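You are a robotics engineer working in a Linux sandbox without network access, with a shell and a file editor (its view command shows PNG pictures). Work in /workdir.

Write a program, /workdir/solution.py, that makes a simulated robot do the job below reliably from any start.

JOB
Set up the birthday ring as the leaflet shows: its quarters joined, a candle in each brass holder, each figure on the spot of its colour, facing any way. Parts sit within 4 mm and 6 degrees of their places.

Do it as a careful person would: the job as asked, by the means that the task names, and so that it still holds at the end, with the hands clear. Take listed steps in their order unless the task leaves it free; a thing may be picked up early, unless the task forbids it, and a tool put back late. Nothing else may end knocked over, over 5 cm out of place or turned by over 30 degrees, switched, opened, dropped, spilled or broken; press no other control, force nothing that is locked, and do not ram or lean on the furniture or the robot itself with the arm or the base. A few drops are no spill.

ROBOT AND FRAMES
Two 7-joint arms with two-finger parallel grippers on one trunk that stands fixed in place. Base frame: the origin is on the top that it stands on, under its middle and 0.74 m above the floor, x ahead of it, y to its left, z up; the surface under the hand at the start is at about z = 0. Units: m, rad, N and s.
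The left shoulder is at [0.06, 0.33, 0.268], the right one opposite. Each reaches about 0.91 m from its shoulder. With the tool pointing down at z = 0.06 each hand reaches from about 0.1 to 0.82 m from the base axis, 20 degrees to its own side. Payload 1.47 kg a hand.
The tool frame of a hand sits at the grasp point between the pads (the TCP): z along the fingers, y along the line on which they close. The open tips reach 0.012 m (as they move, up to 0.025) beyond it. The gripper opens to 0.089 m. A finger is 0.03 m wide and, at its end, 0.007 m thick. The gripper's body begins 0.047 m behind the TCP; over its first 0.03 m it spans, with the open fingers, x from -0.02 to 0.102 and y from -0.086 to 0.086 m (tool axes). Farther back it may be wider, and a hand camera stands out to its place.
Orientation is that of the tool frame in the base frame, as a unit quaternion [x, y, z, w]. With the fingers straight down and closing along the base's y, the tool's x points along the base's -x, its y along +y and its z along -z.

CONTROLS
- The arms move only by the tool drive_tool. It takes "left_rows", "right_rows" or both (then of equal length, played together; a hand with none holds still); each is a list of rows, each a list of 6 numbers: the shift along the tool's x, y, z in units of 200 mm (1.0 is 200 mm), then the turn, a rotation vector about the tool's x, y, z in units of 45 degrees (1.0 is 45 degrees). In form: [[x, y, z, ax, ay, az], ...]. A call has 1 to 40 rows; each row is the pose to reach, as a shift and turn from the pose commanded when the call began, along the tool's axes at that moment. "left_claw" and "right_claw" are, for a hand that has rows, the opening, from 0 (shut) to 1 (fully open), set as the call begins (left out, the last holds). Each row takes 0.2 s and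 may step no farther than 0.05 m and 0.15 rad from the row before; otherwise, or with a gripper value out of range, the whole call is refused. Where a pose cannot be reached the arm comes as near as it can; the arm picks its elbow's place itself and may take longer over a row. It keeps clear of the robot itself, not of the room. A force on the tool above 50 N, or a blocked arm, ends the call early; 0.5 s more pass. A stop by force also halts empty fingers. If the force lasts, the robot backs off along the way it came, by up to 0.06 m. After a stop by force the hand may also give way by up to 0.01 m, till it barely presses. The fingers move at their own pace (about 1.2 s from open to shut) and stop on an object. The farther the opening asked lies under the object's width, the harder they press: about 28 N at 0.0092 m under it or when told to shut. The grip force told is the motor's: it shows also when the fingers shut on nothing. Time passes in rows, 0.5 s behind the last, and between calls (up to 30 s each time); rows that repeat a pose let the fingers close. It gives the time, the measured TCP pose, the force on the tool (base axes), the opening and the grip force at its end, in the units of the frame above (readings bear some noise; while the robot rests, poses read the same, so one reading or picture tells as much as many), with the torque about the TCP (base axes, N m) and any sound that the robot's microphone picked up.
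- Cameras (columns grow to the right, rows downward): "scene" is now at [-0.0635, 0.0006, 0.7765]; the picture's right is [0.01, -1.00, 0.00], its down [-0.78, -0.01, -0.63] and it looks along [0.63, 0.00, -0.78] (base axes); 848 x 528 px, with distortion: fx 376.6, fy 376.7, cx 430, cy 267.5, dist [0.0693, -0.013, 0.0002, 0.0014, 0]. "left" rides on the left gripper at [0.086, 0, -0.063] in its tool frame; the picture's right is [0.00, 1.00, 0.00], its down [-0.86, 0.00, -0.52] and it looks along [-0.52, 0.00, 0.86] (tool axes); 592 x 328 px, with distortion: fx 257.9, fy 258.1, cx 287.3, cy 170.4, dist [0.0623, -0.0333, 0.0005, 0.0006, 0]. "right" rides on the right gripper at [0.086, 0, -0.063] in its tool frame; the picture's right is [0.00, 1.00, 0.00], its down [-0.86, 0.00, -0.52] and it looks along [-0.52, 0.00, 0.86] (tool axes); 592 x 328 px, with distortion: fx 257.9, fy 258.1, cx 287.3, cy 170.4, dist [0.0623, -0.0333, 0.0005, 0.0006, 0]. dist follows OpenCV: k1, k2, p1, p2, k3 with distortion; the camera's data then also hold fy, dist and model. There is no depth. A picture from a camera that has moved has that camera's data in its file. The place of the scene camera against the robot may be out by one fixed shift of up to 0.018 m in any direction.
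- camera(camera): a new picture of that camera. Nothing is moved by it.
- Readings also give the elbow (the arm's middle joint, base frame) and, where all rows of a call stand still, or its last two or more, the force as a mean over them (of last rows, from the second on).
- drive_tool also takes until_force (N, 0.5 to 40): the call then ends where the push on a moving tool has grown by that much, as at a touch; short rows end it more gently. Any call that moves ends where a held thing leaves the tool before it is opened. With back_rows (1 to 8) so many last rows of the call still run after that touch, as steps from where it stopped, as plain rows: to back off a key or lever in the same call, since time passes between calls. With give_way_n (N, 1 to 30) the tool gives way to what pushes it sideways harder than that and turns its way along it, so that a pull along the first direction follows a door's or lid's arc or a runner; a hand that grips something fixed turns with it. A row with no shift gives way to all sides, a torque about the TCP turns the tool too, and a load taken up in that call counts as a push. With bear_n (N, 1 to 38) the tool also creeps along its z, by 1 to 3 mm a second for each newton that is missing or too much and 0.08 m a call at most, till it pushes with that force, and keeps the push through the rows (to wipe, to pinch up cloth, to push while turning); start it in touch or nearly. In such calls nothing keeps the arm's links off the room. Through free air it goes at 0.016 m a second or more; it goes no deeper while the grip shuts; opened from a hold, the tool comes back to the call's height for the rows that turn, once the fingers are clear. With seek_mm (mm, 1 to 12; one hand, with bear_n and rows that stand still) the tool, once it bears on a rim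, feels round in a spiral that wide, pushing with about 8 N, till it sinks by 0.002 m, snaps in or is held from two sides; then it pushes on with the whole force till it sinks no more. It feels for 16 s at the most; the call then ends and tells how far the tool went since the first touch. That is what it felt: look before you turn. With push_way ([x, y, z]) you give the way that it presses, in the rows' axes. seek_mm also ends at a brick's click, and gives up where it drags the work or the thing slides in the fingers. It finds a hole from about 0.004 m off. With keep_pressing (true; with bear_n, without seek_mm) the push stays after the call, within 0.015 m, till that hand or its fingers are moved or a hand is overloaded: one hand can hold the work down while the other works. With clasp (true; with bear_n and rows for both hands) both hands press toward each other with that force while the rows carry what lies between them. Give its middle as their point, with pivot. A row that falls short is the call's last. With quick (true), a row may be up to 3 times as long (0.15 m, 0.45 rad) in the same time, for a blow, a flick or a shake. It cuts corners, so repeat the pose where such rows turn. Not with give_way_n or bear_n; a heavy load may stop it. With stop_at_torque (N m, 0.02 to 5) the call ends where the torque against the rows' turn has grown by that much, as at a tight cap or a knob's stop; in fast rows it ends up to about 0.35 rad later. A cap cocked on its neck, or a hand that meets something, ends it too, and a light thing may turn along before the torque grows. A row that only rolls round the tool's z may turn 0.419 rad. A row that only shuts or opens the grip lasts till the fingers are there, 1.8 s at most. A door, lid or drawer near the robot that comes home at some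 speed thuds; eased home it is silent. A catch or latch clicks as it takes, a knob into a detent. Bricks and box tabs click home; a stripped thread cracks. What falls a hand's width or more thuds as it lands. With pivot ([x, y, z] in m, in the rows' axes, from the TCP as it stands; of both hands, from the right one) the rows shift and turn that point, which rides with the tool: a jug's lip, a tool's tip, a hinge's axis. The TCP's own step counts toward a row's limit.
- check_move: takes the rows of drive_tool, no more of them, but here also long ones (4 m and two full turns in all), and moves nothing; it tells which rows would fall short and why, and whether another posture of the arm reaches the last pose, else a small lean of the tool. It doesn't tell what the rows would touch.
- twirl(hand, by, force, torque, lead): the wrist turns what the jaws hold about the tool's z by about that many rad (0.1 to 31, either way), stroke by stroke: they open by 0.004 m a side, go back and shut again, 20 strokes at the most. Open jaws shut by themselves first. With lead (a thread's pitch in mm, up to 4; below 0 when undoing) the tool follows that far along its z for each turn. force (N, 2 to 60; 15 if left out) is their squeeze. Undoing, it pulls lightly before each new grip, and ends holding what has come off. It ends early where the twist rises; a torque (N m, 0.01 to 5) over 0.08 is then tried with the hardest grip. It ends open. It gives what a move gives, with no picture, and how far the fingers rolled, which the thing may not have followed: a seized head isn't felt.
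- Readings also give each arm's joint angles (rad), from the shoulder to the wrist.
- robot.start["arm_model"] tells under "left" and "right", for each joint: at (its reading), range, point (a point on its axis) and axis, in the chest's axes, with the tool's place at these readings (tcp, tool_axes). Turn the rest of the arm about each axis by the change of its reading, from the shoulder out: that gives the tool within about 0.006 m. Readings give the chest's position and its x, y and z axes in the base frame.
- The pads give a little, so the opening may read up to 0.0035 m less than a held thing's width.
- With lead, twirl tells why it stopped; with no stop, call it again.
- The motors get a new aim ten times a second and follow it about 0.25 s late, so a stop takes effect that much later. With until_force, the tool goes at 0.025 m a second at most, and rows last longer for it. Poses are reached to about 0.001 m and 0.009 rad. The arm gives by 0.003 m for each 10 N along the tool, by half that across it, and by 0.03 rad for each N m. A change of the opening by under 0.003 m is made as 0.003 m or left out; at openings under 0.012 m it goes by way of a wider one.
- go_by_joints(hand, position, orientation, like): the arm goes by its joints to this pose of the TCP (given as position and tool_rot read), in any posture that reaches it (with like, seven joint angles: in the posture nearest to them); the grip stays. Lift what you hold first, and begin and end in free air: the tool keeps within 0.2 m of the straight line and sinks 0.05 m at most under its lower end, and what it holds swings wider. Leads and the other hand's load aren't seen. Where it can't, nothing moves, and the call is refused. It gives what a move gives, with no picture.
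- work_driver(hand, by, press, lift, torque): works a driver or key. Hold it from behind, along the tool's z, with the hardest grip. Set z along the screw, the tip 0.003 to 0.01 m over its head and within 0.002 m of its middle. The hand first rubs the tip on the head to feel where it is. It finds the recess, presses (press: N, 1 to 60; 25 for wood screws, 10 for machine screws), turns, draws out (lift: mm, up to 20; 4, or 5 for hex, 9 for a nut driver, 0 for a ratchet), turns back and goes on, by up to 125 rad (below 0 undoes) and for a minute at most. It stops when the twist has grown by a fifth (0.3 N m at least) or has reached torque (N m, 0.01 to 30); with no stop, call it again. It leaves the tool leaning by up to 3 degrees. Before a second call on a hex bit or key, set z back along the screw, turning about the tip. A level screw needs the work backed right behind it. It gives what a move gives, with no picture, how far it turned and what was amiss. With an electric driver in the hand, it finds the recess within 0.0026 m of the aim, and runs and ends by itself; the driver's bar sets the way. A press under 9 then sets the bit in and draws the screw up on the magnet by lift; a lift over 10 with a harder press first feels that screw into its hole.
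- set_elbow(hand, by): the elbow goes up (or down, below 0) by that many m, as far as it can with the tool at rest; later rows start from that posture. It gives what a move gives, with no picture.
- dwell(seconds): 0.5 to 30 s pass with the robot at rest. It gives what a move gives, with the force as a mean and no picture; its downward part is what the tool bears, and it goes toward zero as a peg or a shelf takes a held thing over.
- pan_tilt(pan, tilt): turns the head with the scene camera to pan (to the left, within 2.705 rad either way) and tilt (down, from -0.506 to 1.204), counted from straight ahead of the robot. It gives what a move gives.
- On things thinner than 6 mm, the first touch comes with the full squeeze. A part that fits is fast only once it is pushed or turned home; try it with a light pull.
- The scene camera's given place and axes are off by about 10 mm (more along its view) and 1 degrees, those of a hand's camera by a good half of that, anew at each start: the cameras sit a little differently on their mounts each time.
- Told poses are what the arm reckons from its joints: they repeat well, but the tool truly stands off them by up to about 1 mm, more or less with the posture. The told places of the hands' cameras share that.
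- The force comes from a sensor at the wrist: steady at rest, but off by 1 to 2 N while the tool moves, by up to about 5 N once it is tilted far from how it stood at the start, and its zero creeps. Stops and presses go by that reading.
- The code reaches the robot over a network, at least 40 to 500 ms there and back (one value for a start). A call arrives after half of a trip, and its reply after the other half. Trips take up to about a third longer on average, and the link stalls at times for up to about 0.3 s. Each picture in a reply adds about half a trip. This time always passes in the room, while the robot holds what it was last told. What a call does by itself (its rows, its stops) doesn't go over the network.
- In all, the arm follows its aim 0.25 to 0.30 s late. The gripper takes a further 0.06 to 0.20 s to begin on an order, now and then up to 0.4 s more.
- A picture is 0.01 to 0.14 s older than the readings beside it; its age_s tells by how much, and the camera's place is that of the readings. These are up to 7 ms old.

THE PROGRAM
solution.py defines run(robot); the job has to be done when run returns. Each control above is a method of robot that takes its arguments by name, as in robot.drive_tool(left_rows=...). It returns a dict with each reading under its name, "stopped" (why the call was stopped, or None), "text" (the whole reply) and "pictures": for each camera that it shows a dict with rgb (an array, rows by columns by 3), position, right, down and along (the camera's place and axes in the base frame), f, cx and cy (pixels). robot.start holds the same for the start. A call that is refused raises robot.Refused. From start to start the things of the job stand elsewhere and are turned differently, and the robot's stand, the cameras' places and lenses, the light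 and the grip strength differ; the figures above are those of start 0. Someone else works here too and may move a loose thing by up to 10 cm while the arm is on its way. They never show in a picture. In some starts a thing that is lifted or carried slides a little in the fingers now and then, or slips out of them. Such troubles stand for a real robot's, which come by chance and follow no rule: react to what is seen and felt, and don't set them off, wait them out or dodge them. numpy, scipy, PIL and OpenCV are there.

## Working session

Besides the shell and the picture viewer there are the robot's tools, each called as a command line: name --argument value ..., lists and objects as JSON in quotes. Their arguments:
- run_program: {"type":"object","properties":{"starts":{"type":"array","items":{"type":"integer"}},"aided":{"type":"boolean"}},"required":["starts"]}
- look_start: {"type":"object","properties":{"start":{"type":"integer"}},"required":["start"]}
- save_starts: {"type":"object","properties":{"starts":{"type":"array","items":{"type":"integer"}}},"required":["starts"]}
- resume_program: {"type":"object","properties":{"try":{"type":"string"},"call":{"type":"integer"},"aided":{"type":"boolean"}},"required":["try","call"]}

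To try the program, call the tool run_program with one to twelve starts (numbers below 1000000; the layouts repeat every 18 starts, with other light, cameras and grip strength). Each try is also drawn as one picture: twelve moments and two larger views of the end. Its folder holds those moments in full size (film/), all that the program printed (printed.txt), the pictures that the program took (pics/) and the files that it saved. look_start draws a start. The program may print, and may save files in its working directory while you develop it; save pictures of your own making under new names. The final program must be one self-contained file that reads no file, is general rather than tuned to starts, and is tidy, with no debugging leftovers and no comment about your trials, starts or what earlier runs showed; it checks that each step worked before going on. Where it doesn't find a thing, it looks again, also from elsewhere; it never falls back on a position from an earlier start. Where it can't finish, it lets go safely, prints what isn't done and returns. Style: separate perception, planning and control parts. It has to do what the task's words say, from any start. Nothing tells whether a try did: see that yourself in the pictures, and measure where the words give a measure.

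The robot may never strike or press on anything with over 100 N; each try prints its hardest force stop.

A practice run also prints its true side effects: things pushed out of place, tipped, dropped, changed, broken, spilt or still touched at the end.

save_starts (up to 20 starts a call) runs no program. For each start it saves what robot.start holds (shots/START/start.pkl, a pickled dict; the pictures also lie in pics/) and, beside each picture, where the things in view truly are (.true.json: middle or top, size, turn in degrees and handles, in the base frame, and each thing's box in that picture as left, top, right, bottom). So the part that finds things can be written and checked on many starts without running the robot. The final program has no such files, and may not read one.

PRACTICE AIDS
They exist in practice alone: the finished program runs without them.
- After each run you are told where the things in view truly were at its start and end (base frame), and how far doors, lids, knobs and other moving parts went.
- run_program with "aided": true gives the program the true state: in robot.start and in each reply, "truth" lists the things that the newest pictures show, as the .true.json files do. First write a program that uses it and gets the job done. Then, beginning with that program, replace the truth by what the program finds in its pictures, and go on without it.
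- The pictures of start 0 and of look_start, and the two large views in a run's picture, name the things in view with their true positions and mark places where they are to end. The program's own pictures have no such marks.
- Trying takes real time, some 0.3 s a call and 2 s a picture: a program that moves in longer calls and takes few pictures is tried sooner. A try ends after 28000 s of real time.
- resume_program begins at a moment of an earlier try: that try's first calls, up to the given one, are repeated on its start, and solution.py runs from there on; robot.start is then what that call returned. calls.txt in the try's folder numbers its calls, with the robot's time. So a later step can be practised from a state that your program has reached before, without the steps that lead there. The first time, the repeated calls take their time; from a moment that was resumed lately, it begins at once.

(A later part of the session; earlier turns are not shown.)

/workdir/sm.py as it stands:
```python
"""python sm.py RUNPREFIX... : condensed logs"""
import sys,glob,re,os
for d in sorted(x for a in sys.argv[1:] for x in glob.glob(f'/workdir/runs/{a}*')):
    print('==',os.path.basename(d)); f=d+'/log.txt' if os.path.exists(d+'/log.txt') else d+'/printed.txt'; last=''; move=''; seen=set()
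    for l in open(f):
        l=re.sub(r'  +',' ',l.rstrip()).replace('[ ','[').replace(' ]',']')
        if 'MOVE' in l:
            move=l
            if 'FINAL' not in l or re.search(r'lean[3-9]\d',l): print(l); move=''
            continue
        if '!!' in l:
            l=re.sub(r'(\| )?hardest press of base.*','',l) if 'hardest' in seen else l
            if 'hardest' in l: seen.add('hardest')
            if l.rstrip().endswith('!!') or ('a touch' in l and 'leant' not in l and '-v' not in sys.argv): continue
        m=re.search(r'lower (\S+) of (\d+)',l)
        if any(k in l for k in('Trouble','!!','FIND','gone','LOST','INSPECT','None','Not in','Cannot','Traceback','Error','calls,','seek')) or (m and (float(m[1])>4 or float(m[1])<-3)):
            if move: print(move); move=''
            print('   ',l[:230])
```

run_program --starts '[25,27,30,40,46,34]'

```text
start 25: the program ran to its end; ended at 1134 s after 525 calls; force stops 0; side effects: none; picture: runs/014_start25/film.png
truly, at the start (base frame, m): blue ring quarter middle [0.464, 0.072, 0.01], turned 20.0 degrees; green ring quarter middle [0.643, -0.206, 0.019], turned -84.0 degrees; yellow ring quarter middle [0.438, -0.284, 0.019], turned 94.0 degrees; red ring quarter middle [0.536, -0.277, 0.019], turned 94.0 degrees; brass candle holder middle [0.71, 0.163, 0.015], turned -154.0 degrees; beeswax candle middle [0.443, 0.189, 0.05], turned 90.0 degrees; brass candle holder middle [0.665, 0.251, 0.021], turned 90.0 degrees; beeswax candle middle [0.443, 0.251, 0.05], turned 90.0 degrees; brass candle holder middle [0.713, 0.33, 0.015], turned -62.0 degrees; beeswax candle middle [0.443, 0.313, 0.05], turned 90.0 degrees; brass candle holder middle [0.721, 0.387, 0.01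], turned 130.0 degrees; beeswax candle middle [0.443, 0.375, 0.05], turned 90.0 degrees; wooden number four middle [0.517, 0.251, 0.042], turned 90.0 degrees; wooden sailing boat middle [0.591, 0.189, 0.042], turned 90.0 degrees; wooden fish middle [0.517, 0.375, 0.032], turned 90.0 degrees; wooden lighthouse middle [0.591, 0.313, 0.044], turned 90.0 degrees
truly, at the end (base frame, m): blue ring quarter middle [0.575, 0.003, 0.01], turned -90.0 degrees; green ring quarter middle [0.479, -0.095, 0.01], turned -180.0 degrees; yellow ring quarter middle [0.38, 0.003, 0.01], turned 90.0 degrees; red ring quarter middle [0.476, 0.101, 0.01], turned 0.0 degrees; brass candle holder middle [0.587, 0.003, 0.022], turned -145.0 degrees; beeswax candle middle [0.479, -0.107, 0.067], turned 51.0 degrees; brass candle holder middle [0.367, 0.003, 0.022], turned 85.0 degrees; beeswax candle middle [0.477, 0.113, 0.067], turned 79.0 degrees; brass candle holder middle [0.479, -0.108, 0.022], turned -132.0 degrees; beeswax candle middle [0.367, 0.003, 0.067], turned 62.0 degrees; brass candle holder middle [0.477, 0.113, 0.022], turned -57.0 degrees; beeswax candle middle [0.587, 0.003, 0.067], turned 52.0 degrees; wooden number four middle [0.382, -0.052, 0.043], turned 136.0 degrees; wooden sailing boat middle [0.533, -0.093, 0.043], turned 135.0 degrees; wooden fish middle [0.424, -0.094, 0.033], turned 135.0 degrees; wooden lighthouse middle [0.572, 0.058, 0.045], turned 150.0 degrees
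Trouble: the fingers did not close on the holder as they should.
The birthday ring is set up.
526 calls, 156 pictures, 1439s real, cpu 77s

start 27: the program ran to its end; ended at 1077 s after 500 calls; force stops 0; side effects: none; picture: runs/014_start27/film.png
truly, at the start (base frame, m): blue ring quarter middle [0.435, -0.007, 0.01], turned 27.0 degrees; green ring quarter middle [0.72, -0.24, 0.017], turned -86.0 degrees; yellow ring quarter middle [0.431, -0.218, 0.019], turned -130.0 degrees; red ring quarter middle [0.594, -0.219, 0.019], turned 104.0 degrees; brass candle holder middle [0.715, 0.163, 0.015], turned -78.0 degrees; beeswax candle middle [0.449, 0.192, 0.05], turned 90.0 degrees; brass candle holder middle [0.715, 0.298, 0.015], turned -176.0 degrees; beeswax candle middle [0.449, 0.254, 0.05], turned 90.0 degrees; brass candle holder middle [0.715, 0.23, 0.015], turned -82.0 degrees; beeswax candle middle [0.449, 0.316, 0.05], turned 90.0 degrees; brass candle holder middle [0.451, 0.414, 0.015], turned 95.0 degrees; beeswax candle middle [0.449, 0.378, 0.05], turned 90.0 degrees; wooden number four middle [0.523, 0.254, 0.042], turned 90.0 degrees; wooden sailing boat middle [0.597, 0.192, 0.042], turned 90.0 degrees; wooden fish middle [0.554, 0.417, 0.026], turned 104.0 degrees; wooden lighthouse middle [0.714, 0.338, 0.038], turned 165.0 degrees
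truly, at the end (base frame, m): blue ring quarter middle [0.557, 0.054, 0.01], turned -61.0 degrees; green ring quarter middle [0.519, -0.081, 0.01], turned -150.0 degrees; yellow ring quarter middle [0.387, -0.044, 0.01], turned 119.0 degrees; red ring quarter middle [0.424, 0.09, 0.01], turned 30.0 degrees; brass candle holder middle [0.526, -0.092, 0.022], turned -113.0 degrees; beeswax candle middle [0.568, 0.059, 0.067], turned 82.0 degrees; brass candle holder middle [0.568, 0.059, 0.022], turned -172.0 degrees; beeswax candle middle [0.376, -0.051, 0.067], turned 55.0 degrees; brass candle holder middle [0.418, 0.101, 0.022], turned -112.0 degrees; beeswax candle middle [0.418, 0.102, 0.067], turned 58.0 degrees; brass candle holder middle [0.376, -0.05, 0.022], turned 172.0 degrees; beeswax candle middle [0.526, -0.092, 0.067], turned 47.0 degrees; wooden number four middle [0.416, -0.091, 0.043], turned 134.0 degrees; wooden sailing boat middle [0.566, -0.051, 0.043], turned 149.0 degrees; wooden fish middle [0.47, -0.106, 0.033], turned 74.0 degrees; wooden lighthouse middle [0.528, 0.101, 0.045], turned 149.0 degrees
Trouble: the green does not go in.
Trouble: the fingers did not close on the holder as they should.
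The birthday ring is set up.
501 calls, 144 pictures, 1368s real, cpu 67s

start 30: the program ran to its end; ended at 1057 s after 440 calls; force stops 0; side effects: none; picture: runs/014_start30/film.png
truly, at the start (base frame, m): blue ring quarter middle [0.45, 0.081, 0.01], turned 176.0 degrees; green ring quarter middle [0.662, -0.154, 0.019], turned -88.0 degrees; yellow ring quarter middle [0.372, -0.258, 0.019], turned -70.0 degrees; red ring quarter middle [0.524, -0.183, 0.019], turned -82.0 degrees; brass candle holder middle [0.665, 0.402, 0.015], turned 82.0 degrees; beeswax candle middle [0.399, 0.192, 0.05], turned 90.0 degrees; brass candle holder middle [0.621, 0.254, 0.021], turned 90.0 degrees; beeswax candle middle [0.399, 0.254, 0.05], turned 90.0 degrees; brass candle holder middle [0.621, 0.316, 0.021], turned 90.0 degrees; beeswax candle middle [0.399, 0.316, 0.05], turned 90.0 degrees; brass candle holder middle [0.621, 0.378, 0.021], turned 90.0 degrees; beeswax candle middle [0.399, 0.378, 0.05], turned 90.0 degrees; wooden number four middle [0.357, 0.415, 0.036], turned -100.0 degrees; wooden sailing boat middle [0.664, 0.154, 0.036], turned 145.0 degrees; wooden fish middle [0.473, 0.378, 0.032], turned 90.0 degrees; wooden lighthouse middle [0.547, 0.316, 0.044], turned 90.0 degrees
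truly, at the end (base frame, m): blue ring quarter middle [0.544, 0.061, 0.01], turned -59.0 degrees; green ring quarter middle [0.51, -0.073, 0.01], turned -150.0 degrees; yellow ring quarter middle [0.376, -0.038, 0.01], turned 121.0 degrees; red ring quarter middle [0.41, 0.095, 0.01], turned 30.0 degrees; brass candle holder middle [0.366, -0.045, 0.022], turned 109.0 degrees; beeswax candle middle [0.517, -0.085, 0.067], turned 67.0 degrees; brass candle holder middle [0.516, -0.085, 0.022], turned 60.0 degrees; beeswax candle middle [0.404, 0.105, 0.067], turned 70.0 degrees; brass candle holder middle [0.404, 0.106, 0.022], turned 40.0 degrees; beeswax candle middle [0.366, -0.045, 0.067], turned 53.0 degrees; brass candle holder middle [0.555, 0.066, 0.022], turned 101.0 degrees; beeswax candle middle [0.555, 0.066, 0.067], turned 57.0 degrees; wooden number four middle [0.406, -0.085, 0.043], turned -44.0 degrees; wooden sailing boat middle [0.556, -0.044, 0.043], turned 150.0 degrees; wooden fish middle [0.461, -0.1, 0.033], turned 135.0 degrees; wooden lighthouse middle [0.514, 0.107, 0.045], turned 151.0 degrees
Trouble: the fingers did not close on the holder as they should.
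The birthday ring is set up.
441 calls, 129 pictures, 1333s real, cpu 63s

start 40: the program ran to its end; ended at 1082 s after 439 calls; force stops 0; side effects: none; picture: runs/014_start40/film.png
truly, at the start (base frame, m): blue ring quarter middle [0.479, -0.006, 0.01], turned -156.0 degrees; green ring quarter middle [0.678, -0.167, 0.019], turned 104.0 degrees; yellow ring quarter middle [0.457, -0.282, 0.019], turned 92.0 degrees; red ring quarter middle [0.554, -0.279, 0.019], turned 92.0 degrees; brass candle holder middle [0.671, 0.192, 0.021], turned 90.0 degrees; beeswax candle middle [0.449, 0.192, 0.05], turned 90.0 degrees; brass candle holder middle [0.671, 0.254, 0.021], turned 90.0 degrees; beeswax candle middle [0.449, 0.254, 0.05], turned 90.0 degrees; brass candle holder middle [0.671, 0.316, 0.021], turned 90.0 degrees; beeswax candle middle [0.449, 0.316, 0.05], turned 90.0 degrees; brass candle holder middle [0.665, 0.432, 0.01], turned -177.0 degrees; beeswax candle middle [0.449, 0.378, 0.05], turned 90.0 degrees; wooden number four middle [0.523, 0.254, 0.042], turned 90.0 degrees; wooden sailing boat middle [0.597, 0.192, 0.042], turned 90.0 degrees; wooden fish middle [0.523, 0.378, 0.032], turned 90.0 degrees; wooden lighthouse middle [0.597, 0.316, 0.044], turned 90.0 degrees
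truly, at the end (base frame, m): blue ring quarter middle [0.582, 0.001, 0.01], turned -90.0 degrees; green ring quarter middle [0.485, -0.099, 0.01], turned -179.0 degrees; yellow ring quarter middle [0.386, -0.003, 0.01], turned 90.0 degrees; red ring quarter middle [0.483, 0.097, 0.01], turned 1.0 degrees; brass candle holder middle [0.485, -0.111, 0.022], turned 38.0 degrees; beeswax candle middle [0.595, 0.0, 0.067], turned 80.0 degrees; brass candle holder middle [0.375, -0.003, 0.022], turned 89.0 degrees; beeswax candle middle [0.486, -0.111, 0.067], turned 68.0 degrees; brass candle holder middle [0.483, 0.109, 0.022], turned 25.0 degrees; beeswax candle middle [0.375, -0.003, 0.067], turned 56.0 degrees; brass candle holder middle [0.595, 0.0, 0.022], turned 58.0 degrees; beeswax candle middle [0.483, 0.109, 0.067], turned 55.0 degrees; wooden number four middle [0.39, -0.059, 0.043], turned 135.0 degrees; wooden sailing boat middle [0.54, -0.096, 0.043], turned 136.0 degrees; wooden fish middle [0.429, -0.098, 0.033], turned 136.0 degrees; wooden lighthouse middle [0.58, 0.055, 0.045], turned 150.0 degrees
The birthday ring is set up.
440 calls, 129 pictures, 1388s real, cpu 68s

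start 46: the program ran to its end; ended at 1168 s after 525 calls; force stops 0; side effects: none; picture: runs/014_start46/film.png
truly, at the start (base frame, m): blue ring quarter middle [0.446, -0.057, 0.01], turned 177.0 degrees; green ring quarter middle [0.694, -0.25, 0.019], turned -54.0 degrees; yellow ring quarter middle [0.442, -0.243, 0.019], turned -79.0 degrees; red ring quarter middle [0.554, -0.289, 0.019], turned 90.0 degrees; brass candle holder middle [0.679, 0.134, 0.01], turned -3.0 degrees; beeswax candle middle [0.449, 0.192, 0.05], turned 90.0 degrees; brass candle holder middle [0.671, 0.254, 0.021], turned 90.0 degrees; beeswax candle middle [0.449, 0.254, 0.05], turned 90.0 degrees; brass candle holder middle [0.638, 0.415, 0.015], turned 102.0 degrees; beeswax candle middle [0.449, 0.316, 0.05], turned 90.0 degrees; brass candle holder middle [0.571, 0.433, 0.01], turned -137.0 degrees; beeswax candle middle [0.449, 0.378, 0.05], turned 90.0 degrees; wooden number four middle [0.523, 0.254, 0.042], turned 90.0 degrees; wooden sailing boat middle [0.597, 0.192, 0.042], turned 90.0 degrees; wooden fish middle [0.523, 0.378, 0.032], turned 90.0 degrees; wooden lighthouse middle [0.597, 0.316, 0.044], turned 90.0 degrees
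truly, at the end (base frame, m): blue ring quarter middle [0.568, 0.002, 0.01], turned -90.0 degrees; green ring quarter middle [0.47, -0.096, 0.01], turned 180.0 degrees; yellow ring quarter middle [0.372, 0.002, 0.01], turned 90.0 degrees; red ring quarter middle [0.47, 0.099, 0.01], turned 0.0 degrees; brass candle holder middle [0.58, 0.002, 0.022], turned 144.0 degrees; beeswax candle middle [0.581, 0.001, 0.067], turned 86.0 degrees; brass candle holder middle [0.469, -0.109, 0.022], turned 29.0 degrees; beeswax candle middle [0.36, 0.002, 0.067], turned 53.0 degrees; brass candle holder middle [0.359, 0.002, 0.022], turned -25.0 degrees; beeswax candle middle [0.469, -0.109, 0.067], turned 43.0 degrees; brass candle holder middle [0.47, 0.111, 0.022], turned -131.0 degrees; beeswax candle middle [0.47, 0.112, 0.067], turned 66.0 degrees; wooden number four middle [0.374, -0.053, 0.043], turned 135.0 degrees; wooden sailing boat middle [0.525, -0.094, 0.043], turned 135.0 degrees; wooden fish middle [0.414, -0.093, 0.033], turned 134.0 degrees; wooden lighthouse middle [0.565, 0.057, 0.045], turned 150.0 degrees
Trouble: the fingers met something beside the holder.
Trouble: the fingers met something beside the holder.
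The birthday ring is set up.
526 calls, 151 pictures, 1483s real, cpu 98s

start 34: the program ran to its end; ended at 487 s after 321 calls; force stops 0; side effects: none; picture: runs/014_start34/film.png
truly, at the start (base frame, m): blue ring quarter middle [0.469, 0.016, 0.01], turned 178.0 degrees; green ring quarter middle [0.686, -0.279, 0.019], turned -105.0 degrees; yellow ring quarter middle [0.434, -0.257, 0.019], turned 73.0 degrees; red ring quarter middle [0.56, -0.283, 0.019], turned 90.0 degrees; brass candle holder middle [0.711, 0.284, 0.015], turned 44.0 degrees; beeswax candle middle [0.449, 0.192, 0.05], turned 90.0 degrees; brass candle holder middle [0.715, 0.221, 0.015], turned -49.0 degrees; beeswax candle middle [0.449, 0.254, 0.05], turned 90.0 degrees; brass candle holder middle [0.714, 0.36, 0.015], turned -14.0 degrees; beeswax candle middle [0.449, 0.316, 0.05], turned 90.0 degrees; brass candle holder middle [0.631, 0.433, 0.01], turned 41.0 degrees; beeswax candle middle [0.449, 0.378, 0.05], turned 90.0 degrees; wooden number four middle [0.523, 0.254, 0.042], turned 90.0 degrees; wooden sailing boat middle [0.597, 0.192, 0.042], turned 90.0 degrees; wooden fish middle [0.523, 0.378, 0.032], turned 90.0 degrees; wooden lighthouse middle [0.566, 0.414, 0.038], turned 156.0 degrees
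truly, at the end (base frame, m): blue ring quarter middle [0.469, 0.016, 0.01], turned 178.0 degrees; green ring quarter middle [0.686, -0.279, 0.019], turned -105.0 degrees; yellow ring quarter middle [0.434, -0.257, 0.019], turned 73.0 degrees; red ring quarter middle [0.56, -0.283, 0.019], turned 90.0 degrees; brass candle holder middle [0.711, 0.284, 0.015], turned 44.0 degrees; beeswax candle middle [0.449, 0.192, 0.05], turned 90.0 degrees; brass candle holder middle [0.715, 0.221, 0.015], turned -49.0 degrees; beeswax candle middle [0.449, 0.254, 0.05], turned 90.0 degrees; brass candle holder middle [0.714, 0.36, 0.015], turned -14.0 degrees; beeswax candle middle [0.449, 0.316, 0.05], turned 90.0 degrees; brass candle holder middle [0.619, -0.098, 0.015], turned -45.0 degrees; beeswax candle middle [0.449, 0.378, 0.05], turned 90.0 degrees; wooden number four middle [0.523, 0.254, 0.042], turned 90.0 degrees; wooden sailing boat middle [0.597, 0.192, 0.042], turned 90.0 degrees; wooden fish middle [0.523, 0.378, 0.032], turned 90.0 degrees; wooden lighthouse middle [0.566, 0.414, 0.038], turned 156.0 degrees
Trouble: there is no free way for the left hand.
Trouble: there is no free way for the left hand.
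Trouble: there is no free way for the left hand.
Trouble: there is no free way for the left hand.
Trouble: there is no free way for the left hand.
Trouble: there is no free way for the left hand.
Trouble: there is no free way for the left hand.
Trouble: there is no free way for the left hand.
Trouble: there is no free way for the left hand.
Trouble: there is no free way for the left hand.
Trouble: there is no free way for the left hand.
Not in place: blue quarter, red quarter, green quarter, yellow quarter, star, boat, tree, lighthouse, house, four, heart, fish, holder, holder, holder, holder, candle, candle, candle, candle.
322 calls, 44 pictures, 609s real, cpu 81s
```

```bash
cd /workdir; python sm.py 014 | cut -c1-210; grep -h ROLL runs/014*/log.txt | sed 's/  */ /g' | cut -c1-200
```

```text
== 014_start25
    [56] FIND 17 views 78s leaflet:0.71
[56] MOVE holder l c5.1 (g0.0 p0.3 r0.2) w21 [0.721 0.386 0.03] az1 lean23 -> [0.54 -0.02 0.03] az-90 lean23 tilt77 t=87
    [70] lower -4.1 of 0 gap 0.0203 off (-0.8 -0.1)
[73] MOVE holder l c3.1 (g0.0 p0.1 r0.0) w21 [0.54 -0.034 0.031] az-90 lean14 -> [0.606 0.072 0.032] az30 lean60 tilt0 t=154
[139] MOVE yellow r c0.6 (g0.0 p0.2 r0.1) w50 [0.426 -0.286 0.035] az94 lean0 -> [0.365 0.003 0.026] az90 lean0 FINAL t=296
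    [152] lower 19.3 of 20 gap 0.0511 off (0.6 1.0)
[177] MOVE holder l c0.8 (g0.0 p0.5 r0.2) w21 [0.62 0.08 0.041] az3 lean0 -> [0.478 -0.107 0.048] az-75 lean0 FINAL t=372
    Trouble: the fingers did not close on the holder as they should.
    [194] refit holder LOST
    [194] gone [('holder', array([0.619, 0.08 , 0.015]))]
    [194] FIND 4 views 1s holder:0.82@[0.694 0.054 0.01]/75
[226] MOVE holder l c3.5 (g0.0 p0.2 r0.2) w21 [0.678 0.053 0.03] az4 lean25 -> [0.485 -0.22 0.044] az180 lean50 tilt0 t=480
[306] MOVE tree l c4.5 (g2.4 p0.0 r0.1) w37 [0.589 0.416 0.047] az-89 lean30 -> [0.573 -0.052 0.053] az61 lean30 FINAL t=660
[439] MOVE candle l c0.0 (g0.0 p0.0 r0.0) w12 [0.447 0.376 0.071] az11 lean0 -> [0.586 0.003 0.089] az-25 lean0 FINAL t=950
    [454] INSPECT
[467] MOVE candle r c0.0 (g0.0 p0.0 r0.0) w12 [0.368 0.002 0.088] az54 lean0 -> [0.367 0.002 0.084] az52 lean0 FINAL t=1004
    [482] INSPECT
[495] MOVE candle r c0.0 (g0.0 p0.0 r0.0) w12 [0.366 0.003 0.088] az45 lean0 -> [0.366 0.002 0.084] az40 lean0 FINAL t=1065
    [510] INSPECT
    526 calls, 156 pictures, 1439s real, cpu 77s
== 014_start27
    [56] FIND 17 views 74s leaflet:0.68
[91] MOVE green l c8.9 (g4.0 p0.1 r0.9) w51 [0.708 -0.174 0.038] az-53 lean35 -> [0.572 -0.038 0.029] az-120 lean40 FINAL t=197
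    [109] lower 4.9 of 20 gap 0.0525 off (3.5 -0.9)
    [114] !! stopped in row 2 (left hand): it sank and bears again, or is held from two sides; the commanded pose is now the measured one
    [114] press seek_mm (-9.4 -0.1 -14.5) 0.5deg F(1.0 0.4 -0.2)
    [115] lower 4.3 of 20 gap 0.0521 off (4.0 -0.0)
    [123] lower 19.2 of 20 gap 0.0517 off (16.3 1.5)
    [128] lower 6.0 of 20 gap 0.0517 off (5.6 0.7)
    [132] lower 20.5 of 20 gap 0.0517 off (16.9 0.7)
    [137] !! stopped in row 2 (left hand): it sank and bears again, or is held from two sides; the commanded pose is now the measured one
    [137] press seek_mm (-11.1 -0.1 -13.2) 1.0deg F(2.2 0.2 -0.8)
    [138] lower 6.2 of 20 gap 0.0512 off (5.4 0.6)
    Trouble: the green does not go in.
[179] MOVE yellow r c0.5 (g0.0 p0.1 r0.1) w50 [0.44 -0.226 0.036] az50 lean0 -> [0.376 -0.05 0.026] az-60 lean0 FINAL t=361
    [192] lower 18.7 of 20 gap 0.0512 off (0.1 -1.4)
    [197] !! stopped in row 2 (right hand): it sank and bears again, or is held from two sides; the commanded pose is now the measured one
    [197] press seek_mm (0.6 1.2 -18.9) 2.5deg F(-0.1 -0.3 0.7)
[247] MOVE candle l c0.9 (g0.0 p0.1 r0.0) w12 [0.449 0.378 0.072] az4 lean1 -> [0.671 0.191 0.073] az-15 lean0 tilt0 t=510
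[263] MOVE holder l c5.0 (g0.6 p1.7 r0.1) w21 [0.451 0.41 0.044] az-85 lean36 -> [0.379 -0.051 0.049] az-1 lean40 FINAL t=548
    [270] held None
    Trouble: the fingers did not close on the holder as they should.
[284] MOVE holder l c5.7 (g0.6 p1.3 r0.1) w21 [0.452 0.411 0.044] az-85 lean39 -> [0.379 -0.051 0.049] az-1 lean40 FINAL t=586
[288] MOVE holder l c4.7 (g0.6 p1.2 r0.1) w21 [0.452 0.414 0.044] az-78 lean30 -> [0.376 -0.051 0.05] az-1 lean30 FINAL t=598
[470] MOVE candle l c0.0 (g0.0 p0.0 r0.0) w12 [0.673 0.191 0.073] az-14 lean0 -> [0.526 -0.091 0.089] az-36 lean0 FINAL t=1011
    [485] INSPECT
    501 calls, 144 pictures, 1368s real, cpu 67s
== 014_start30
    [56] FIND 17 views 84s
[109] MOVE yellow r c0.5 (g0.0 p0.1 r0.1) w50 [0.382 -0.254 0.036] az-70 lean0 -> [0.363 -0.044 0.026] az120 lean0 FINAL t=250
    [124] lower 20.3 of 20 gap 0.0513 off (-0.9 1.5)
[162] MOVE holder l c0.9 (g0.0 p0.5 r0.3) w21 [0.664 0.402 0.042] az13 lean1 -> [0.553 0.066 0.048] az15 lean0 FINAL t=376
    Trouble: the fingers did not close on the holder as they should.
    [178] refit holder LOST
    [178] gone [('holder', array([0.663, 0.402, 0.015]))]
    [178] FIND 4 views 1s holder:0.82@[0.686 0.37 0.01]/74
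[193] MOVE holder l c4.4 (g0.0 p1.0 r0.0) w21 [0.68 0.384 0.03] az-69 lean24 -> [0.406 -0.224 0.044] az-165 lean50 tilt0 t=451
[333] MOVE candle l c0.4 (g0.0 p0.2 r0.0) w12 [0.397 0.378 0.071] az4 lean0 -> [0.62 0.315 0.073] az-0 lean0 tilt0 t=793
[409] MOVE candle l c0.0 (g0.0 p0.0 r0.0) w12 [0.398 0.316 0.072] az-8 lean0 -> [0.363 -0.045 0.088] az-45 lean0 FINAL t=979
    [424] INSPECT
    441 calls, 129 pictures, 1333s real, cpu 63s
== 014_start34
    [56] FIND 17 views 80s leaflet:0.70
[56] MOVE holder l c7.2 (g1.2 p1.4 r0.2) w21 [0.637 0.428 0.033] az-84 lean15 -> [0.558 -0.074 0.032] az48 lean15 tilt77 t=86
[73] MOVE holder l c3.3 (g0.0 p0.2 r0.1) w21 [0.55 -0.09 0.03] az-135 lean19 -> [0.606 -0.092 0.032] az-30 lean60 tilt0 t=155
[91] MOVE house l c8.9 (g1.8 p0.2 r0.2) w37 [0.687 0.094 0.025] az-70 lean4 -> [0.629 0.08 0.026] az180 lean5 tilt95 t=197
[107] MOVE house l c6.3 (g2.4 p0.2 r0.0) w37 [0.622 0.08 0.027] az0 lean48 -> [0.63 0.083 0.046] az-120 lean50 tilt0 t=233
[111] MOVE house l c6.6 (g2.9 p0.1 r0.0) w37 [0.616 0.082 0.03] az0 lean47 -> [0.629 0.081 0.049] az-120 lean50 tilt0 t=244
[114] MOVE house l c6.6 (g2.9 p0.1 r0.0) w37 [0.619 0.08 0.03] az-0 lean47 -> [0.629 0.081 0.049] az-120 lean50 tilt0 t=247
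    Trouble: there is no free way for the left hand.
    [147] FIND 1 views 0s house:0.89@[0.559 0.116 0.009]/92
[147] MOVE blue l c0.4 (g0.0 p0.0 r0.0) w50 [0.469 0.002 0.027] az-2 lean0 -> [0.595 0.002 0.027] az90 lean0 FINAL t=319
    Trouble: there is no free way for the left hand.
[165] MOVE blue l c0.5 (g0.0 p0.0 r0.0) w50 [0.469 0.002 0.027] az178 lean0 -> [0.595 0.002 0.027] az-90 lean0 FINAL t=337
    Trouble: there is no free way for the left hand.
[183] MOVE blue l c1.4 (g0.0 p0.0 r0.0) w50 [0.469 0.002 0.027] az-2 lean0 -> [0.595 0.002 0.027] az90 lean0 FINAL t=354
    Trouble: there is no free way for the left hand.
[201] MOVE blue l c1.5 (g0.7 p0.1 r0.1) w50 [0.448 0.005 0.026] az-12 lean10 -> [0.593 -0.02 0.026] az80 lean10 FINAL t=370
    Trouble: there is no free way for the left hand.
[219] MOVE blue l c1.6 (g0.7 p0.1 r0.1) w51 [0.491 0.004 0.026] az8 lean10 -> [0.593 0.024 0.026] az100 lean10 FINAL t=387
    Trouble: there is no free way for the left hand.
[234] MOVE blue l c1.5 (g0.0 p0.0 r0.0) w50 [0.469 0.002 0.027] az178 lean0 -> [0.595 0.002 0.027] az-90 lean0 FINAL t=402
    Trouble: there is no free way for the left hand.
[252] MOVE blue l c1.6 (g0.7 p0.1 r0.1) w51 [0.491 0.004 0.026] az-172 lean10 -> [0.593 0.024 0.026] az-80 lean10 FINAL t=419
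    Trouble: there is no free way for the left hand.
[267] MOVE blue l c1.7 (g0.7 p0.1 r0.1) w50 [0.448 0.005 0.026] az168 lean10 -> [0.593 -0.02 0.026] az-100 lean10 FINAL t=433
    Trouble: there is no free way for the left hand.
[285] MOVE blue l c2.3 (g2.0 p0.0 r0.1) w50 [0.415 0.019 0.027] az-32 lean0 -> [0.581 -0.053 0.027] az60 lean0 FINAL t=451
    Trouble: there is no free way for the left hand.
    [303] INSPECT
    Trouble: there is no free way for the left hand.
    Not in place: blue quarter, red quarter, green quarter, yellow quarter, star, boat, tree, lighthouse, house, four, heart, fish, holder, holder, holder, holder, candle, candle, candle, candle.
    322 calls, 44 pictures, 609s real, cpu 81s
== 014_start40
    [56] FIND 17 views 90s leaflet:0.67 lighthouse:0.71
[56] MOVE holder l c4.9 (g0.0 p1.2 r0.0) w21 [0.666 0.438 0.031] az89 lean4 -> [0.587 0.1 0.031] az-0 lean3 tilt77 t=105
[74] MOVE holder l c3.2 (g0.0 p0.1 r0.3) w21 [0.596 0.1 0.03] az0 lean24 -> [0.606 0.104 0.035] az-15 lean50 tilt0 t=177
[127] MOVE green r c0.7 (g0.0 p0.2 r0.0) w50 [0.667 -0.171 0.036] az104 lean0 -> [0.483 -0.112 0.027] az-180 lean0 FINAL t=302
    [142] lower 21.2 of 20 gap 0.0512 off (-0.7 1.3)
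    [147] !! stopped in row 2 (right hand): it sank and bears again, or is held from two sides; the commanded pose is now the measured one
    [147] press seek_mm (0.8 0.1 -9.9) 4.7deg F(-0.1 -0.6 1.1)
    [148] lower 10.5 of 20 gap 0.0512 off (0.6 0.4)
    [154] lower 21.7 of 20 gap 0.0512 off (0.6 0.4)
    [159] !! stopped in row 2 (right hand): it sank and bears again, or is held from two sides; the commanded pose is now the measured one
    [159] press seek_mm (0.7 -1.3 -21.3) 3.4deg F(-0.1 -0.6 1.6)
[162] MOVE yellow r c0.6 (g0.0 p0.2 r0.1) w50 [0.445 -0.283 0.035] az92 lean0 -> [0.374 -0.002 0.027] az90 lean0 FINAL t=376
    [175] lower 17.3 of 20 gap 0.0512 off (1.0 -0.6)
[408] MOVE candle l c0.0 (g0.0 p0.0 r0.0) w12 [0.449 0.315 0.071] az-5 lean0 -> [0.375 -0.004 0.089] az-40 lean0 FINAL t=1005
    [423] INSPECT
    440 calls, 129 pictures, 1388s real, cpu 68s
== 014_start46
    [56] FIND 17 views 80s leaflet:0.71 lighthouse:0.71
[56] MOVE holder r c5.4 (g0.6 p0.4 r0.1) w21 [0.679 0.12 0.031] az87 lean47 -> [0.61 -0.063 0.031] az120 lean40 tilt0 t=84
    [62] !! the right upper arm leant on something, up to 5 N
    [64] !! the right upper arm leant on something, up to 9 N
    Trouble: the fingers met something beside the holder.
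[75] MOVE holder r c4.8 (g0.6 p0.8 r0.1) w21 [0.679 0.121 0.032] az-94 lean45 -> [0.623 0.07 0.031] az30 lean40 tilt0 t=155
[92] MOVE house r c6.2 (g2.4 p0.1 r0.0) w37 [0.561 0.076 0.028] az55 lean44 -> [0.61 -0.063 0.046] az120 lean50 tilt0 t=194
[109] MOVE fish l c1.7 (g0.0 p0.0 r0.0) w12 [0.524 0.378 0.062] az-90 lean0 -> [0.6 0.12 0.056] az-15 lean0 tilt0 t=230
[127] MOVE holder l c9.2 (g1.2 p1.7 r0.2) w21 [0.564 0.437 0.035] az-86 lean38 -> [0.432 0.079 0.035] az-44 lean36 tilt77 t=275
    Trouble: the fingers met something beside the holder.
[140] MOVE lighthouse l c0.8 (g0.0 p0.0 r0.0) w12 [0.597 0.317 0.062] az-90 lean0 -> [0.38 0.32 0.056] az0 lean0 tilt0 t=311
[156] MOVE holder l c7.7 (g0.6 p0.3 r0.2) w21 [0.571 0.43 0.03] az-88 lean32 -> [0.443 0.077 0.03] az-45 lean33 tilt77 t=353
[172] MOVE holder l c3.6 (g0.6 p0.0 r0.1) w21 [0.431 0.09 0.033] az-45 lean39 -> [0.39 0.143 0.031] az-60 lean40 tilt0 t=395
[489] MOVE candle l c0.0 (g0.0 p0.0 r0.0) w12 [0.45 0.193 0.072] az-22 lean0 -> [0.58 0.002 0.087] az-28 lean0 FINAL t=1095
    [504] lower 9.0 of 14 gap 0.012 off (2.4 0.5)
    [511] INSPECT
    526 calls, 151 pictures, 1483s real, cpu 98s
[59] ROLL -0.43 [ 0.09 0.54 -0.2 1.77 0.26 0.45 -0.26] -> [ 0.29 0.58 -0.43 1.75 0.5 0.5 -0.41] 1.1s (0.1 0.0 -0.4)(-0.1 -0.0 -0.0)
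[162] ROLL -0.35 [ 0.1 0.65 0.2 1.46 -0.15 0.87 -0.04] -> [ 0.5 0.66 -0.34 1.47 0.28 0.88 -0.28] 1.4s (0.7 -0.1 0.5)(-0.5 -0.1 -0.0)
[197] ROLL -0.35 [ 0.13 0.58 -0.16 1.56 0.13 0.85 -0.12] -> [ 0.26 0.6 -0.33 1.56 0.26 0.85 -0.2 ] 1.1s (0.7 -0.4 -0.7)(-0.1 -0.5 -0.1)
[212] ROLL -0.34 [ 0.36 0.6 -0.31 1.49 0.19 1.11 -0.01] -> [ 0.36 0.6 -0.31 1.49 0.19 1.11 -0.01] 0.0s (-0.0 0.0 0.0)(0.0 0.0 0.0)
[237] ROLL 0.20 [ 1.12 0.67 -0.05 1.57 -1.15 0.8 -1.25] -> [ 0.94 0.68 0.2 1.56 -1.28 0.91 -1.22] 1.1s (1.5 -0.0 1.3)(0.2 -0.0 0.1)
[247] ROLL 0.00 [ 0.7 0.77 0.3 1.25 -0.27 0.98 0.2 ] -> [ 0.89 0.76 0.01 1.23 -0.01 0.98 0.07] 1.3s (1.1 0.1 0.4)(0.1 0.7 -0.1)
[316] ROLL -0.30 [0.42 0.68 0.08 1.39 0.52 1.16 1.3 ] -> [ 0.66 0.7 -0.28 1.36 0.74 1.25 1.2 ] 1.2s (1.4 -0.5 0.8)(0.2 -0.2 0.2)
[95] ROLL 0.69 [ 0.52 1.01 0.12 1. 0.41 0.67 -0.63] -> [ 0.24 1.12 0.67 1. -0.29 0.65 -0.31] 1.7s (0.8 -0.9 0.3)(-0.3 0.1 0.2)
[164] ROLL 0.00 [ 0.3 0.79 0.17 1.21 -0.14 1.15 -0.58] -> [ 0.4 0.78 0.01 1.21 -0.02 1.14 -0.65] 1.9s (0.3 -0.4 -1.9)(0.0 0.0 0.0)
[94] ROLL -0.32 [ 0.4 0.75 -0.41 1.28 0.45 1.34 -1.14] -> [ 0.34 0.73 -0.31 1.3 0.38 1.32 -1.11] 1.2s (-1.2 0.5 -0.5)(0.1 -0.1 0.4)
[204] ROLL -0.08 [ 1.4 0.72 -0.2 1.48 -0.86 1.09 -1.15] -> [ 1.31 0.71 -0.07 1.47 -0.94 1.14 -1.12] 1.1s (0.4 0.3 -0.4)(0.0 0.0 0.0)
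[84] ROLL -0.05 [ 1.29 0.83 -0.79 2.04 -0.25 -0.61 0.76] -> [ 0.8 0.69 -0.06 2.02 0.32 -0.62 -0.12] 1.7s (0.9 -0.6 -0.7)(0.0 -0.3 0.5)
[62] ROLL 0.75 [ 0.56 0.89 -0.19 1.24 1.16 0.94 -1.76] -> [-0.03 1.03 0.75 1.31 0.22 0.63 -1.36] 1.9s (0.1 -0.1 -0.2)(-0.1 0.1 0.0)
[77] ROLL 0.75 [0.4 0.87 0.09 1.27 0.91 0.8 1.49] -> [0. 1. 0.72 1.31 0.22 0.61 1.82] 1.6s (0.8 0.6 -0.2)(0.2 0.3 -0.3)
[174] ROLL -0.03 [ 0.6 -0.07 0.11 2.56 1.88 0.07 -1.94] -> [ 0.6 -0.07 0.12 2.56 1.87 0.06 -1.93] 0.8s (-0.5 -0.1 -0.4)(0.6 0.0 -0.1)
```

View /workdir/runs/014_start25/film.png

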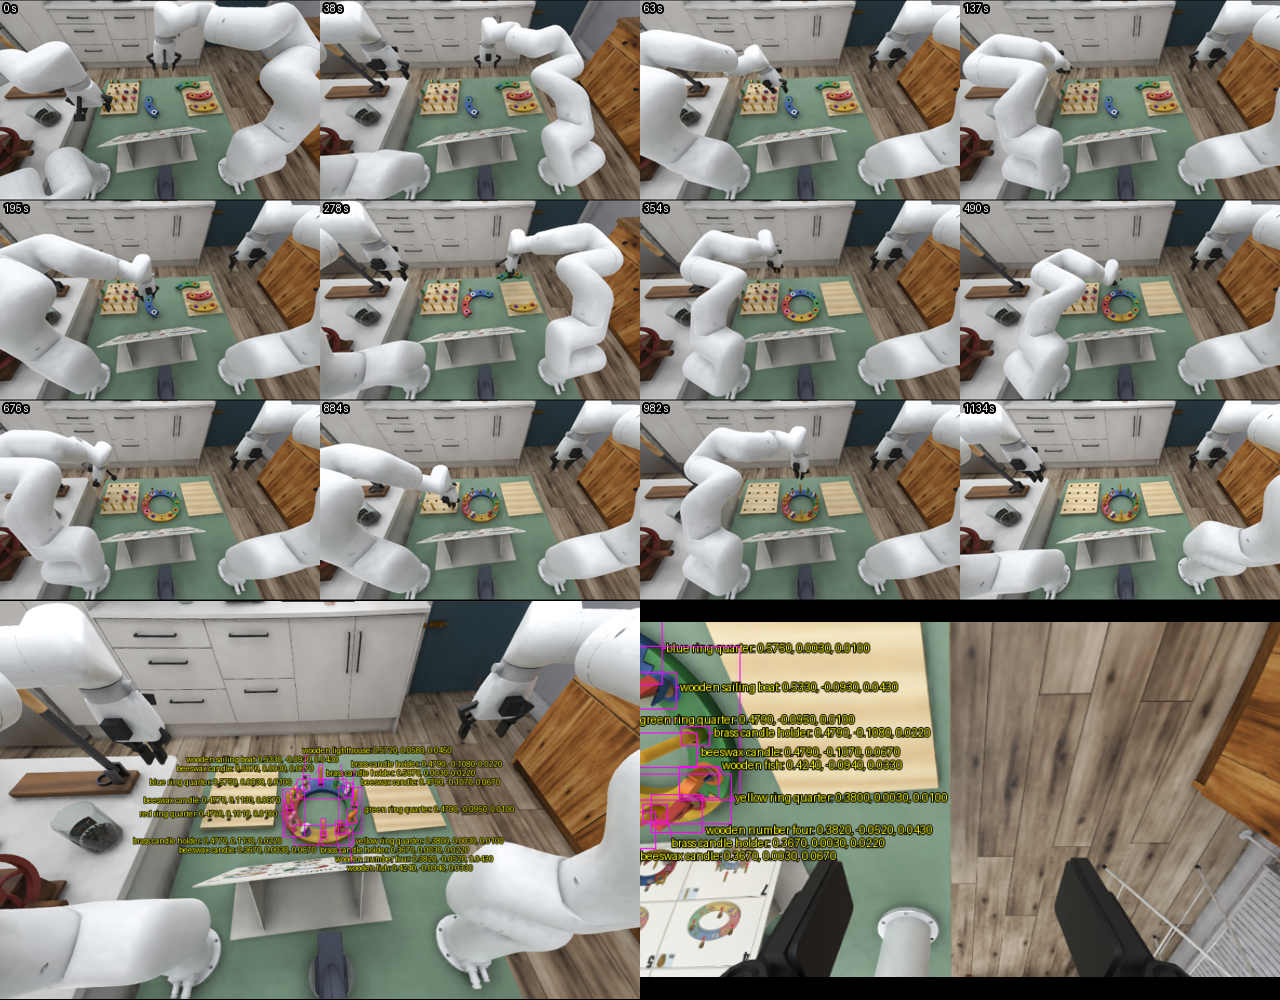

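```bash
cd /workdir && wc -l src/*.py && ls runs | tail -20 && cp -r src bak/src5 && cat src/a_head.py src/k_arm.py
```

```text
    22 src/a_head.py
   510 src/b_geom.py
    49 src/c_colours.py
   328 src/d_view.py
   140 src/e_search.py
   189 src/f_scene.py
    80 src/g_grasp.py
   206 src/h_space.py
   310 src/i_plan.py
   161 src/k_arm.py
   125 src/l_look.py
   158 src/m_handle.py
   153 src/n_job.py
  2431 total
009_start3
010_start3
011_start14
011_start17
012_start12
012_start13
012_start7
012_start9
013_start19
013_start22
013_start23
013_start24
013_start28
013_start31
014_start25
014_start27
014_start30
014_start34
014_start40
014_start46
"""Sets up the wooden birthday ring in the order of its leaflet.

The file has five parts: geometry (models of the parts and of the robot),
perception (colours, pose fitting, search), planning (grasps, free space, the
ring's site), control (guarded moves, pick, insert) and the job itself.
Lengths are in metres and angles in radians, but outlines are given in mm.
"""
import itertools
from dataclasses import dataclass, field
from functools import lru_cache

import cv2
import numpy as np
from scipy import ndimage
from scipy.spatial import ConvexHull
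from scipy.spatial.transform import Rotation

MM = 1e-3
DEG = np.pi / 180
UP = np.array([0.0, 0.0, 1.0])
NOWHERE = np.empty((0, 3))



# =============================================================================
# Control: the arms
# =============================================================================

PARKING = {"left": pose((0.44, 0.40, 0.32), tool_axes(0)), "right": pose((0.50, -0.42, 0.30), tool_axes(0))}
# The force that counts as a touch, that with which pegs are pressed, and how far the arm sags by each newton.
TOUCH, PRESS, SAG = 4.0, 5.0, 0.5 * MM


class Mishap(Exception):
    """Something is not as it was expected, so the scene has to be looked at and planned anew."""


class Arm:
    """Moves one hand to poses in the base frame and takes its pictures."""

    def __init__(self, robot, side):
        self.robot, self.side, self.reading = robot, side, robot.start
        self.kinematics = Kinematics(robot.start["arm_model"][side], robot.start["chest position"])
        self.camera = Camera()
        self.told_aim = self.told
        self.parked = False
        self.view = None
        self.load = self.grasp = None

    def read(self, name):
        return np.array(self.reading[f"{self.side}_{name}"])

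    @property
    def told(self):
        return pose(self.read("position"), Rotation.from_quat(self.read("tool_rot")).as_matrix())

    @property
    def T(self):
        return shifted(self.told, self.camera.offset)

    @property
    def aim(self):
        return shifted(self.told_aim, self.camera.offset)

    @property
    def gap(self):
        return float(self.read("finger_gap"))

    def drive(self, poses, gap=None, **options):
        """Plays poses as rows of one call; returns whether the hand got to the last."""
        steps = [inverse(self.aim) @ T for T in poses]
        options[f"{self.side}_rows"] = [
            [*(step[:3, 3] / 0.2).tolist(), *(rotation_vector(step[:3, :3]) / (45 * DEG)).tolist()]
            for step in steps]
        if gap is not None:
            options[f"{self.side}_claw"] = float(np.clip(gap / MAX_GAP, 0, 1))
        self.reading, self.parked = self.robot.drive_tool(**options), False
        text = self.reading["text"]
        arrived = not (self.reading["stopped"] or "out of reach" in text or "leant on" in text)
        self.kinematics.margin += 1 * MM * ("upper arm leant on" in text)
        self.told_aim = shifted(poses[-1], -self.camera.offset)
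        if not arrived or np.linalg.norm((self.told_aim - self.told)[:3, 3]) > 2.5 * MM:
            self.told_aim = self.told
        if self.load and self.gap < self.grasp.width - 6 * MM:
            load, self.load = self.load, None
            load.T = self.T @ inverse(self.grasp.T)
            load.forget()
            raise Mishap(f"the {load.kind} slipped out of the fingers")
        return arrived

    def follow(self, poses, gap=None, **options):
        """Plays any number of poses; returns whether the hand got to the last."""
        return all(self.drive(poses[start:start + 20], gap, **options) for start in range(0, len(poses), 20))

    def go(self, corners, gap=None, step=0.04, **options):
        """Goes through poses on straight lines."""
        poses = []
        for start, end in zip([self.aim, *corners], corners):
            poses += self.kinematics.line(start, end, self.read("joint angles"), step)
        return self.follow(poses, gap, **options)

    def feel(self, corners, step=0.04, force=TOUCH):
        """Goes slowly through poses and stops at a touch; returns whether there was none."""
        return self.go(corners, step=step, until_force=force)

    def press(self, rows, **options):
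        """Lets the hand sink till it bears on something, and eases off there."""
        down = -UP @ self.aim[:3, :3]
        self.drive([self.aim] * rows, bear_n=PRESS, push_way=down.tolist(), **options)
        self.told_aim = self.told
        if not self.reading["stopped"]:
            self.told_aim = shifted(self.told, -PRESS * SAG * UP)

    def set_gap(self, gap):
        self.drive([self.aim], gap)

    def straighten(self):
        """Brings the elbow back up if it has strayed to a side."""
        elbow = self.read("elbow") - self.kinematics.shoulder
        if abs(polar(1, self.kinematics.heading(self.T[:3, 3]) + np.pi / 2) @ elbow) > 0.035:
            self.reading = self.robot.set_elbow(hand=self.side, by=0.1)

    def roll_elbow(self, roll):
        """Swings the elbow to where the upper arm has a given roll; the hand stays."""
        joints = self.read("joint angles")
        goal = self.kinematics.rolled(self.kinematics.forward(joints)[0], joints, roll)
        if goal is None or abs(roll - joints[2]) < 0.08:
            return
        try:
            self.reading = self.robot.go_by_joints(
                hand=self.side, position=self.told_aim[:3, 3].tolist(), like=goal.tolist(),
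                orientation=Rotation.from_matrix(self.told_aim[:3, :3]).as_quat().tolist())
        except self.robot.Refused:
            raise Mishap(f"the {self.side} elbow cannot be swung clear of the furniture") from None

    def look(self):
        picture = self.robot.camera(camera=self.side)["pictures"][self.side]
        self.view = View(picture, self.camera, self.told, self.gap)
        if self.load:
            self.load.T = self.view.tool @ inverse(self.grasp.T)
        return self.view


class Pilot:
    """Takes the hands through the free space of the scene, one at a time."""

    def __init__(self, robot, scene):
        self.scene = scene
        self.arms = self.left, self.right = Arm(robot, "left"), Arm(robot, "right")

    def travel(self, arm, end, gap=None, roll=None):
        """Parks the other hand and brings this one to a pose, with the elbow up or the upper arm at a roll."""
        for other in self.arms:
            if other is not arm:
                self.park(other)
        self._travel(arm, end, gap)
        if roll is None:
            arm.straighten()
        else:
            arm.roll_elbow(roll)

    def park(self, arm):
        if not arm.parked:
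            self._travel(arm, PARKING[arm.side], None)
            arm.straighten()
            arm.parked = True

    def _travel(self, arm, end, gap):
        around = Surroundings(self.scene, [arm.load])
        for _ in range(3):
            carried = [(hand_shape(round(max(arm.gap, gap or 0) / MM)), np.eye(4))]
            if arm.load:
                carried.append((arm.load.shape, inverse(arm.grasp.T)))
            route = find_route(around, arm.kinematics, arm.read("joint angles"), arm.aim, end, carried)
            if route:
                if not arm.follow(route, gap):
                    raise Mishap(f"the {arm.side} hand was stopped on its way")
                return
            home = polar(-0.015, arm.kinematics.heading(arm.aim[:3, 3]))
            arm.feel([shifted(arm.aim, home + 0.03 * UP)])
            if gap and gap < arm.gap:
                arm.set_gap(gap)
        raise Mishap(f"there is no free way for the {arm.side} hand")
```

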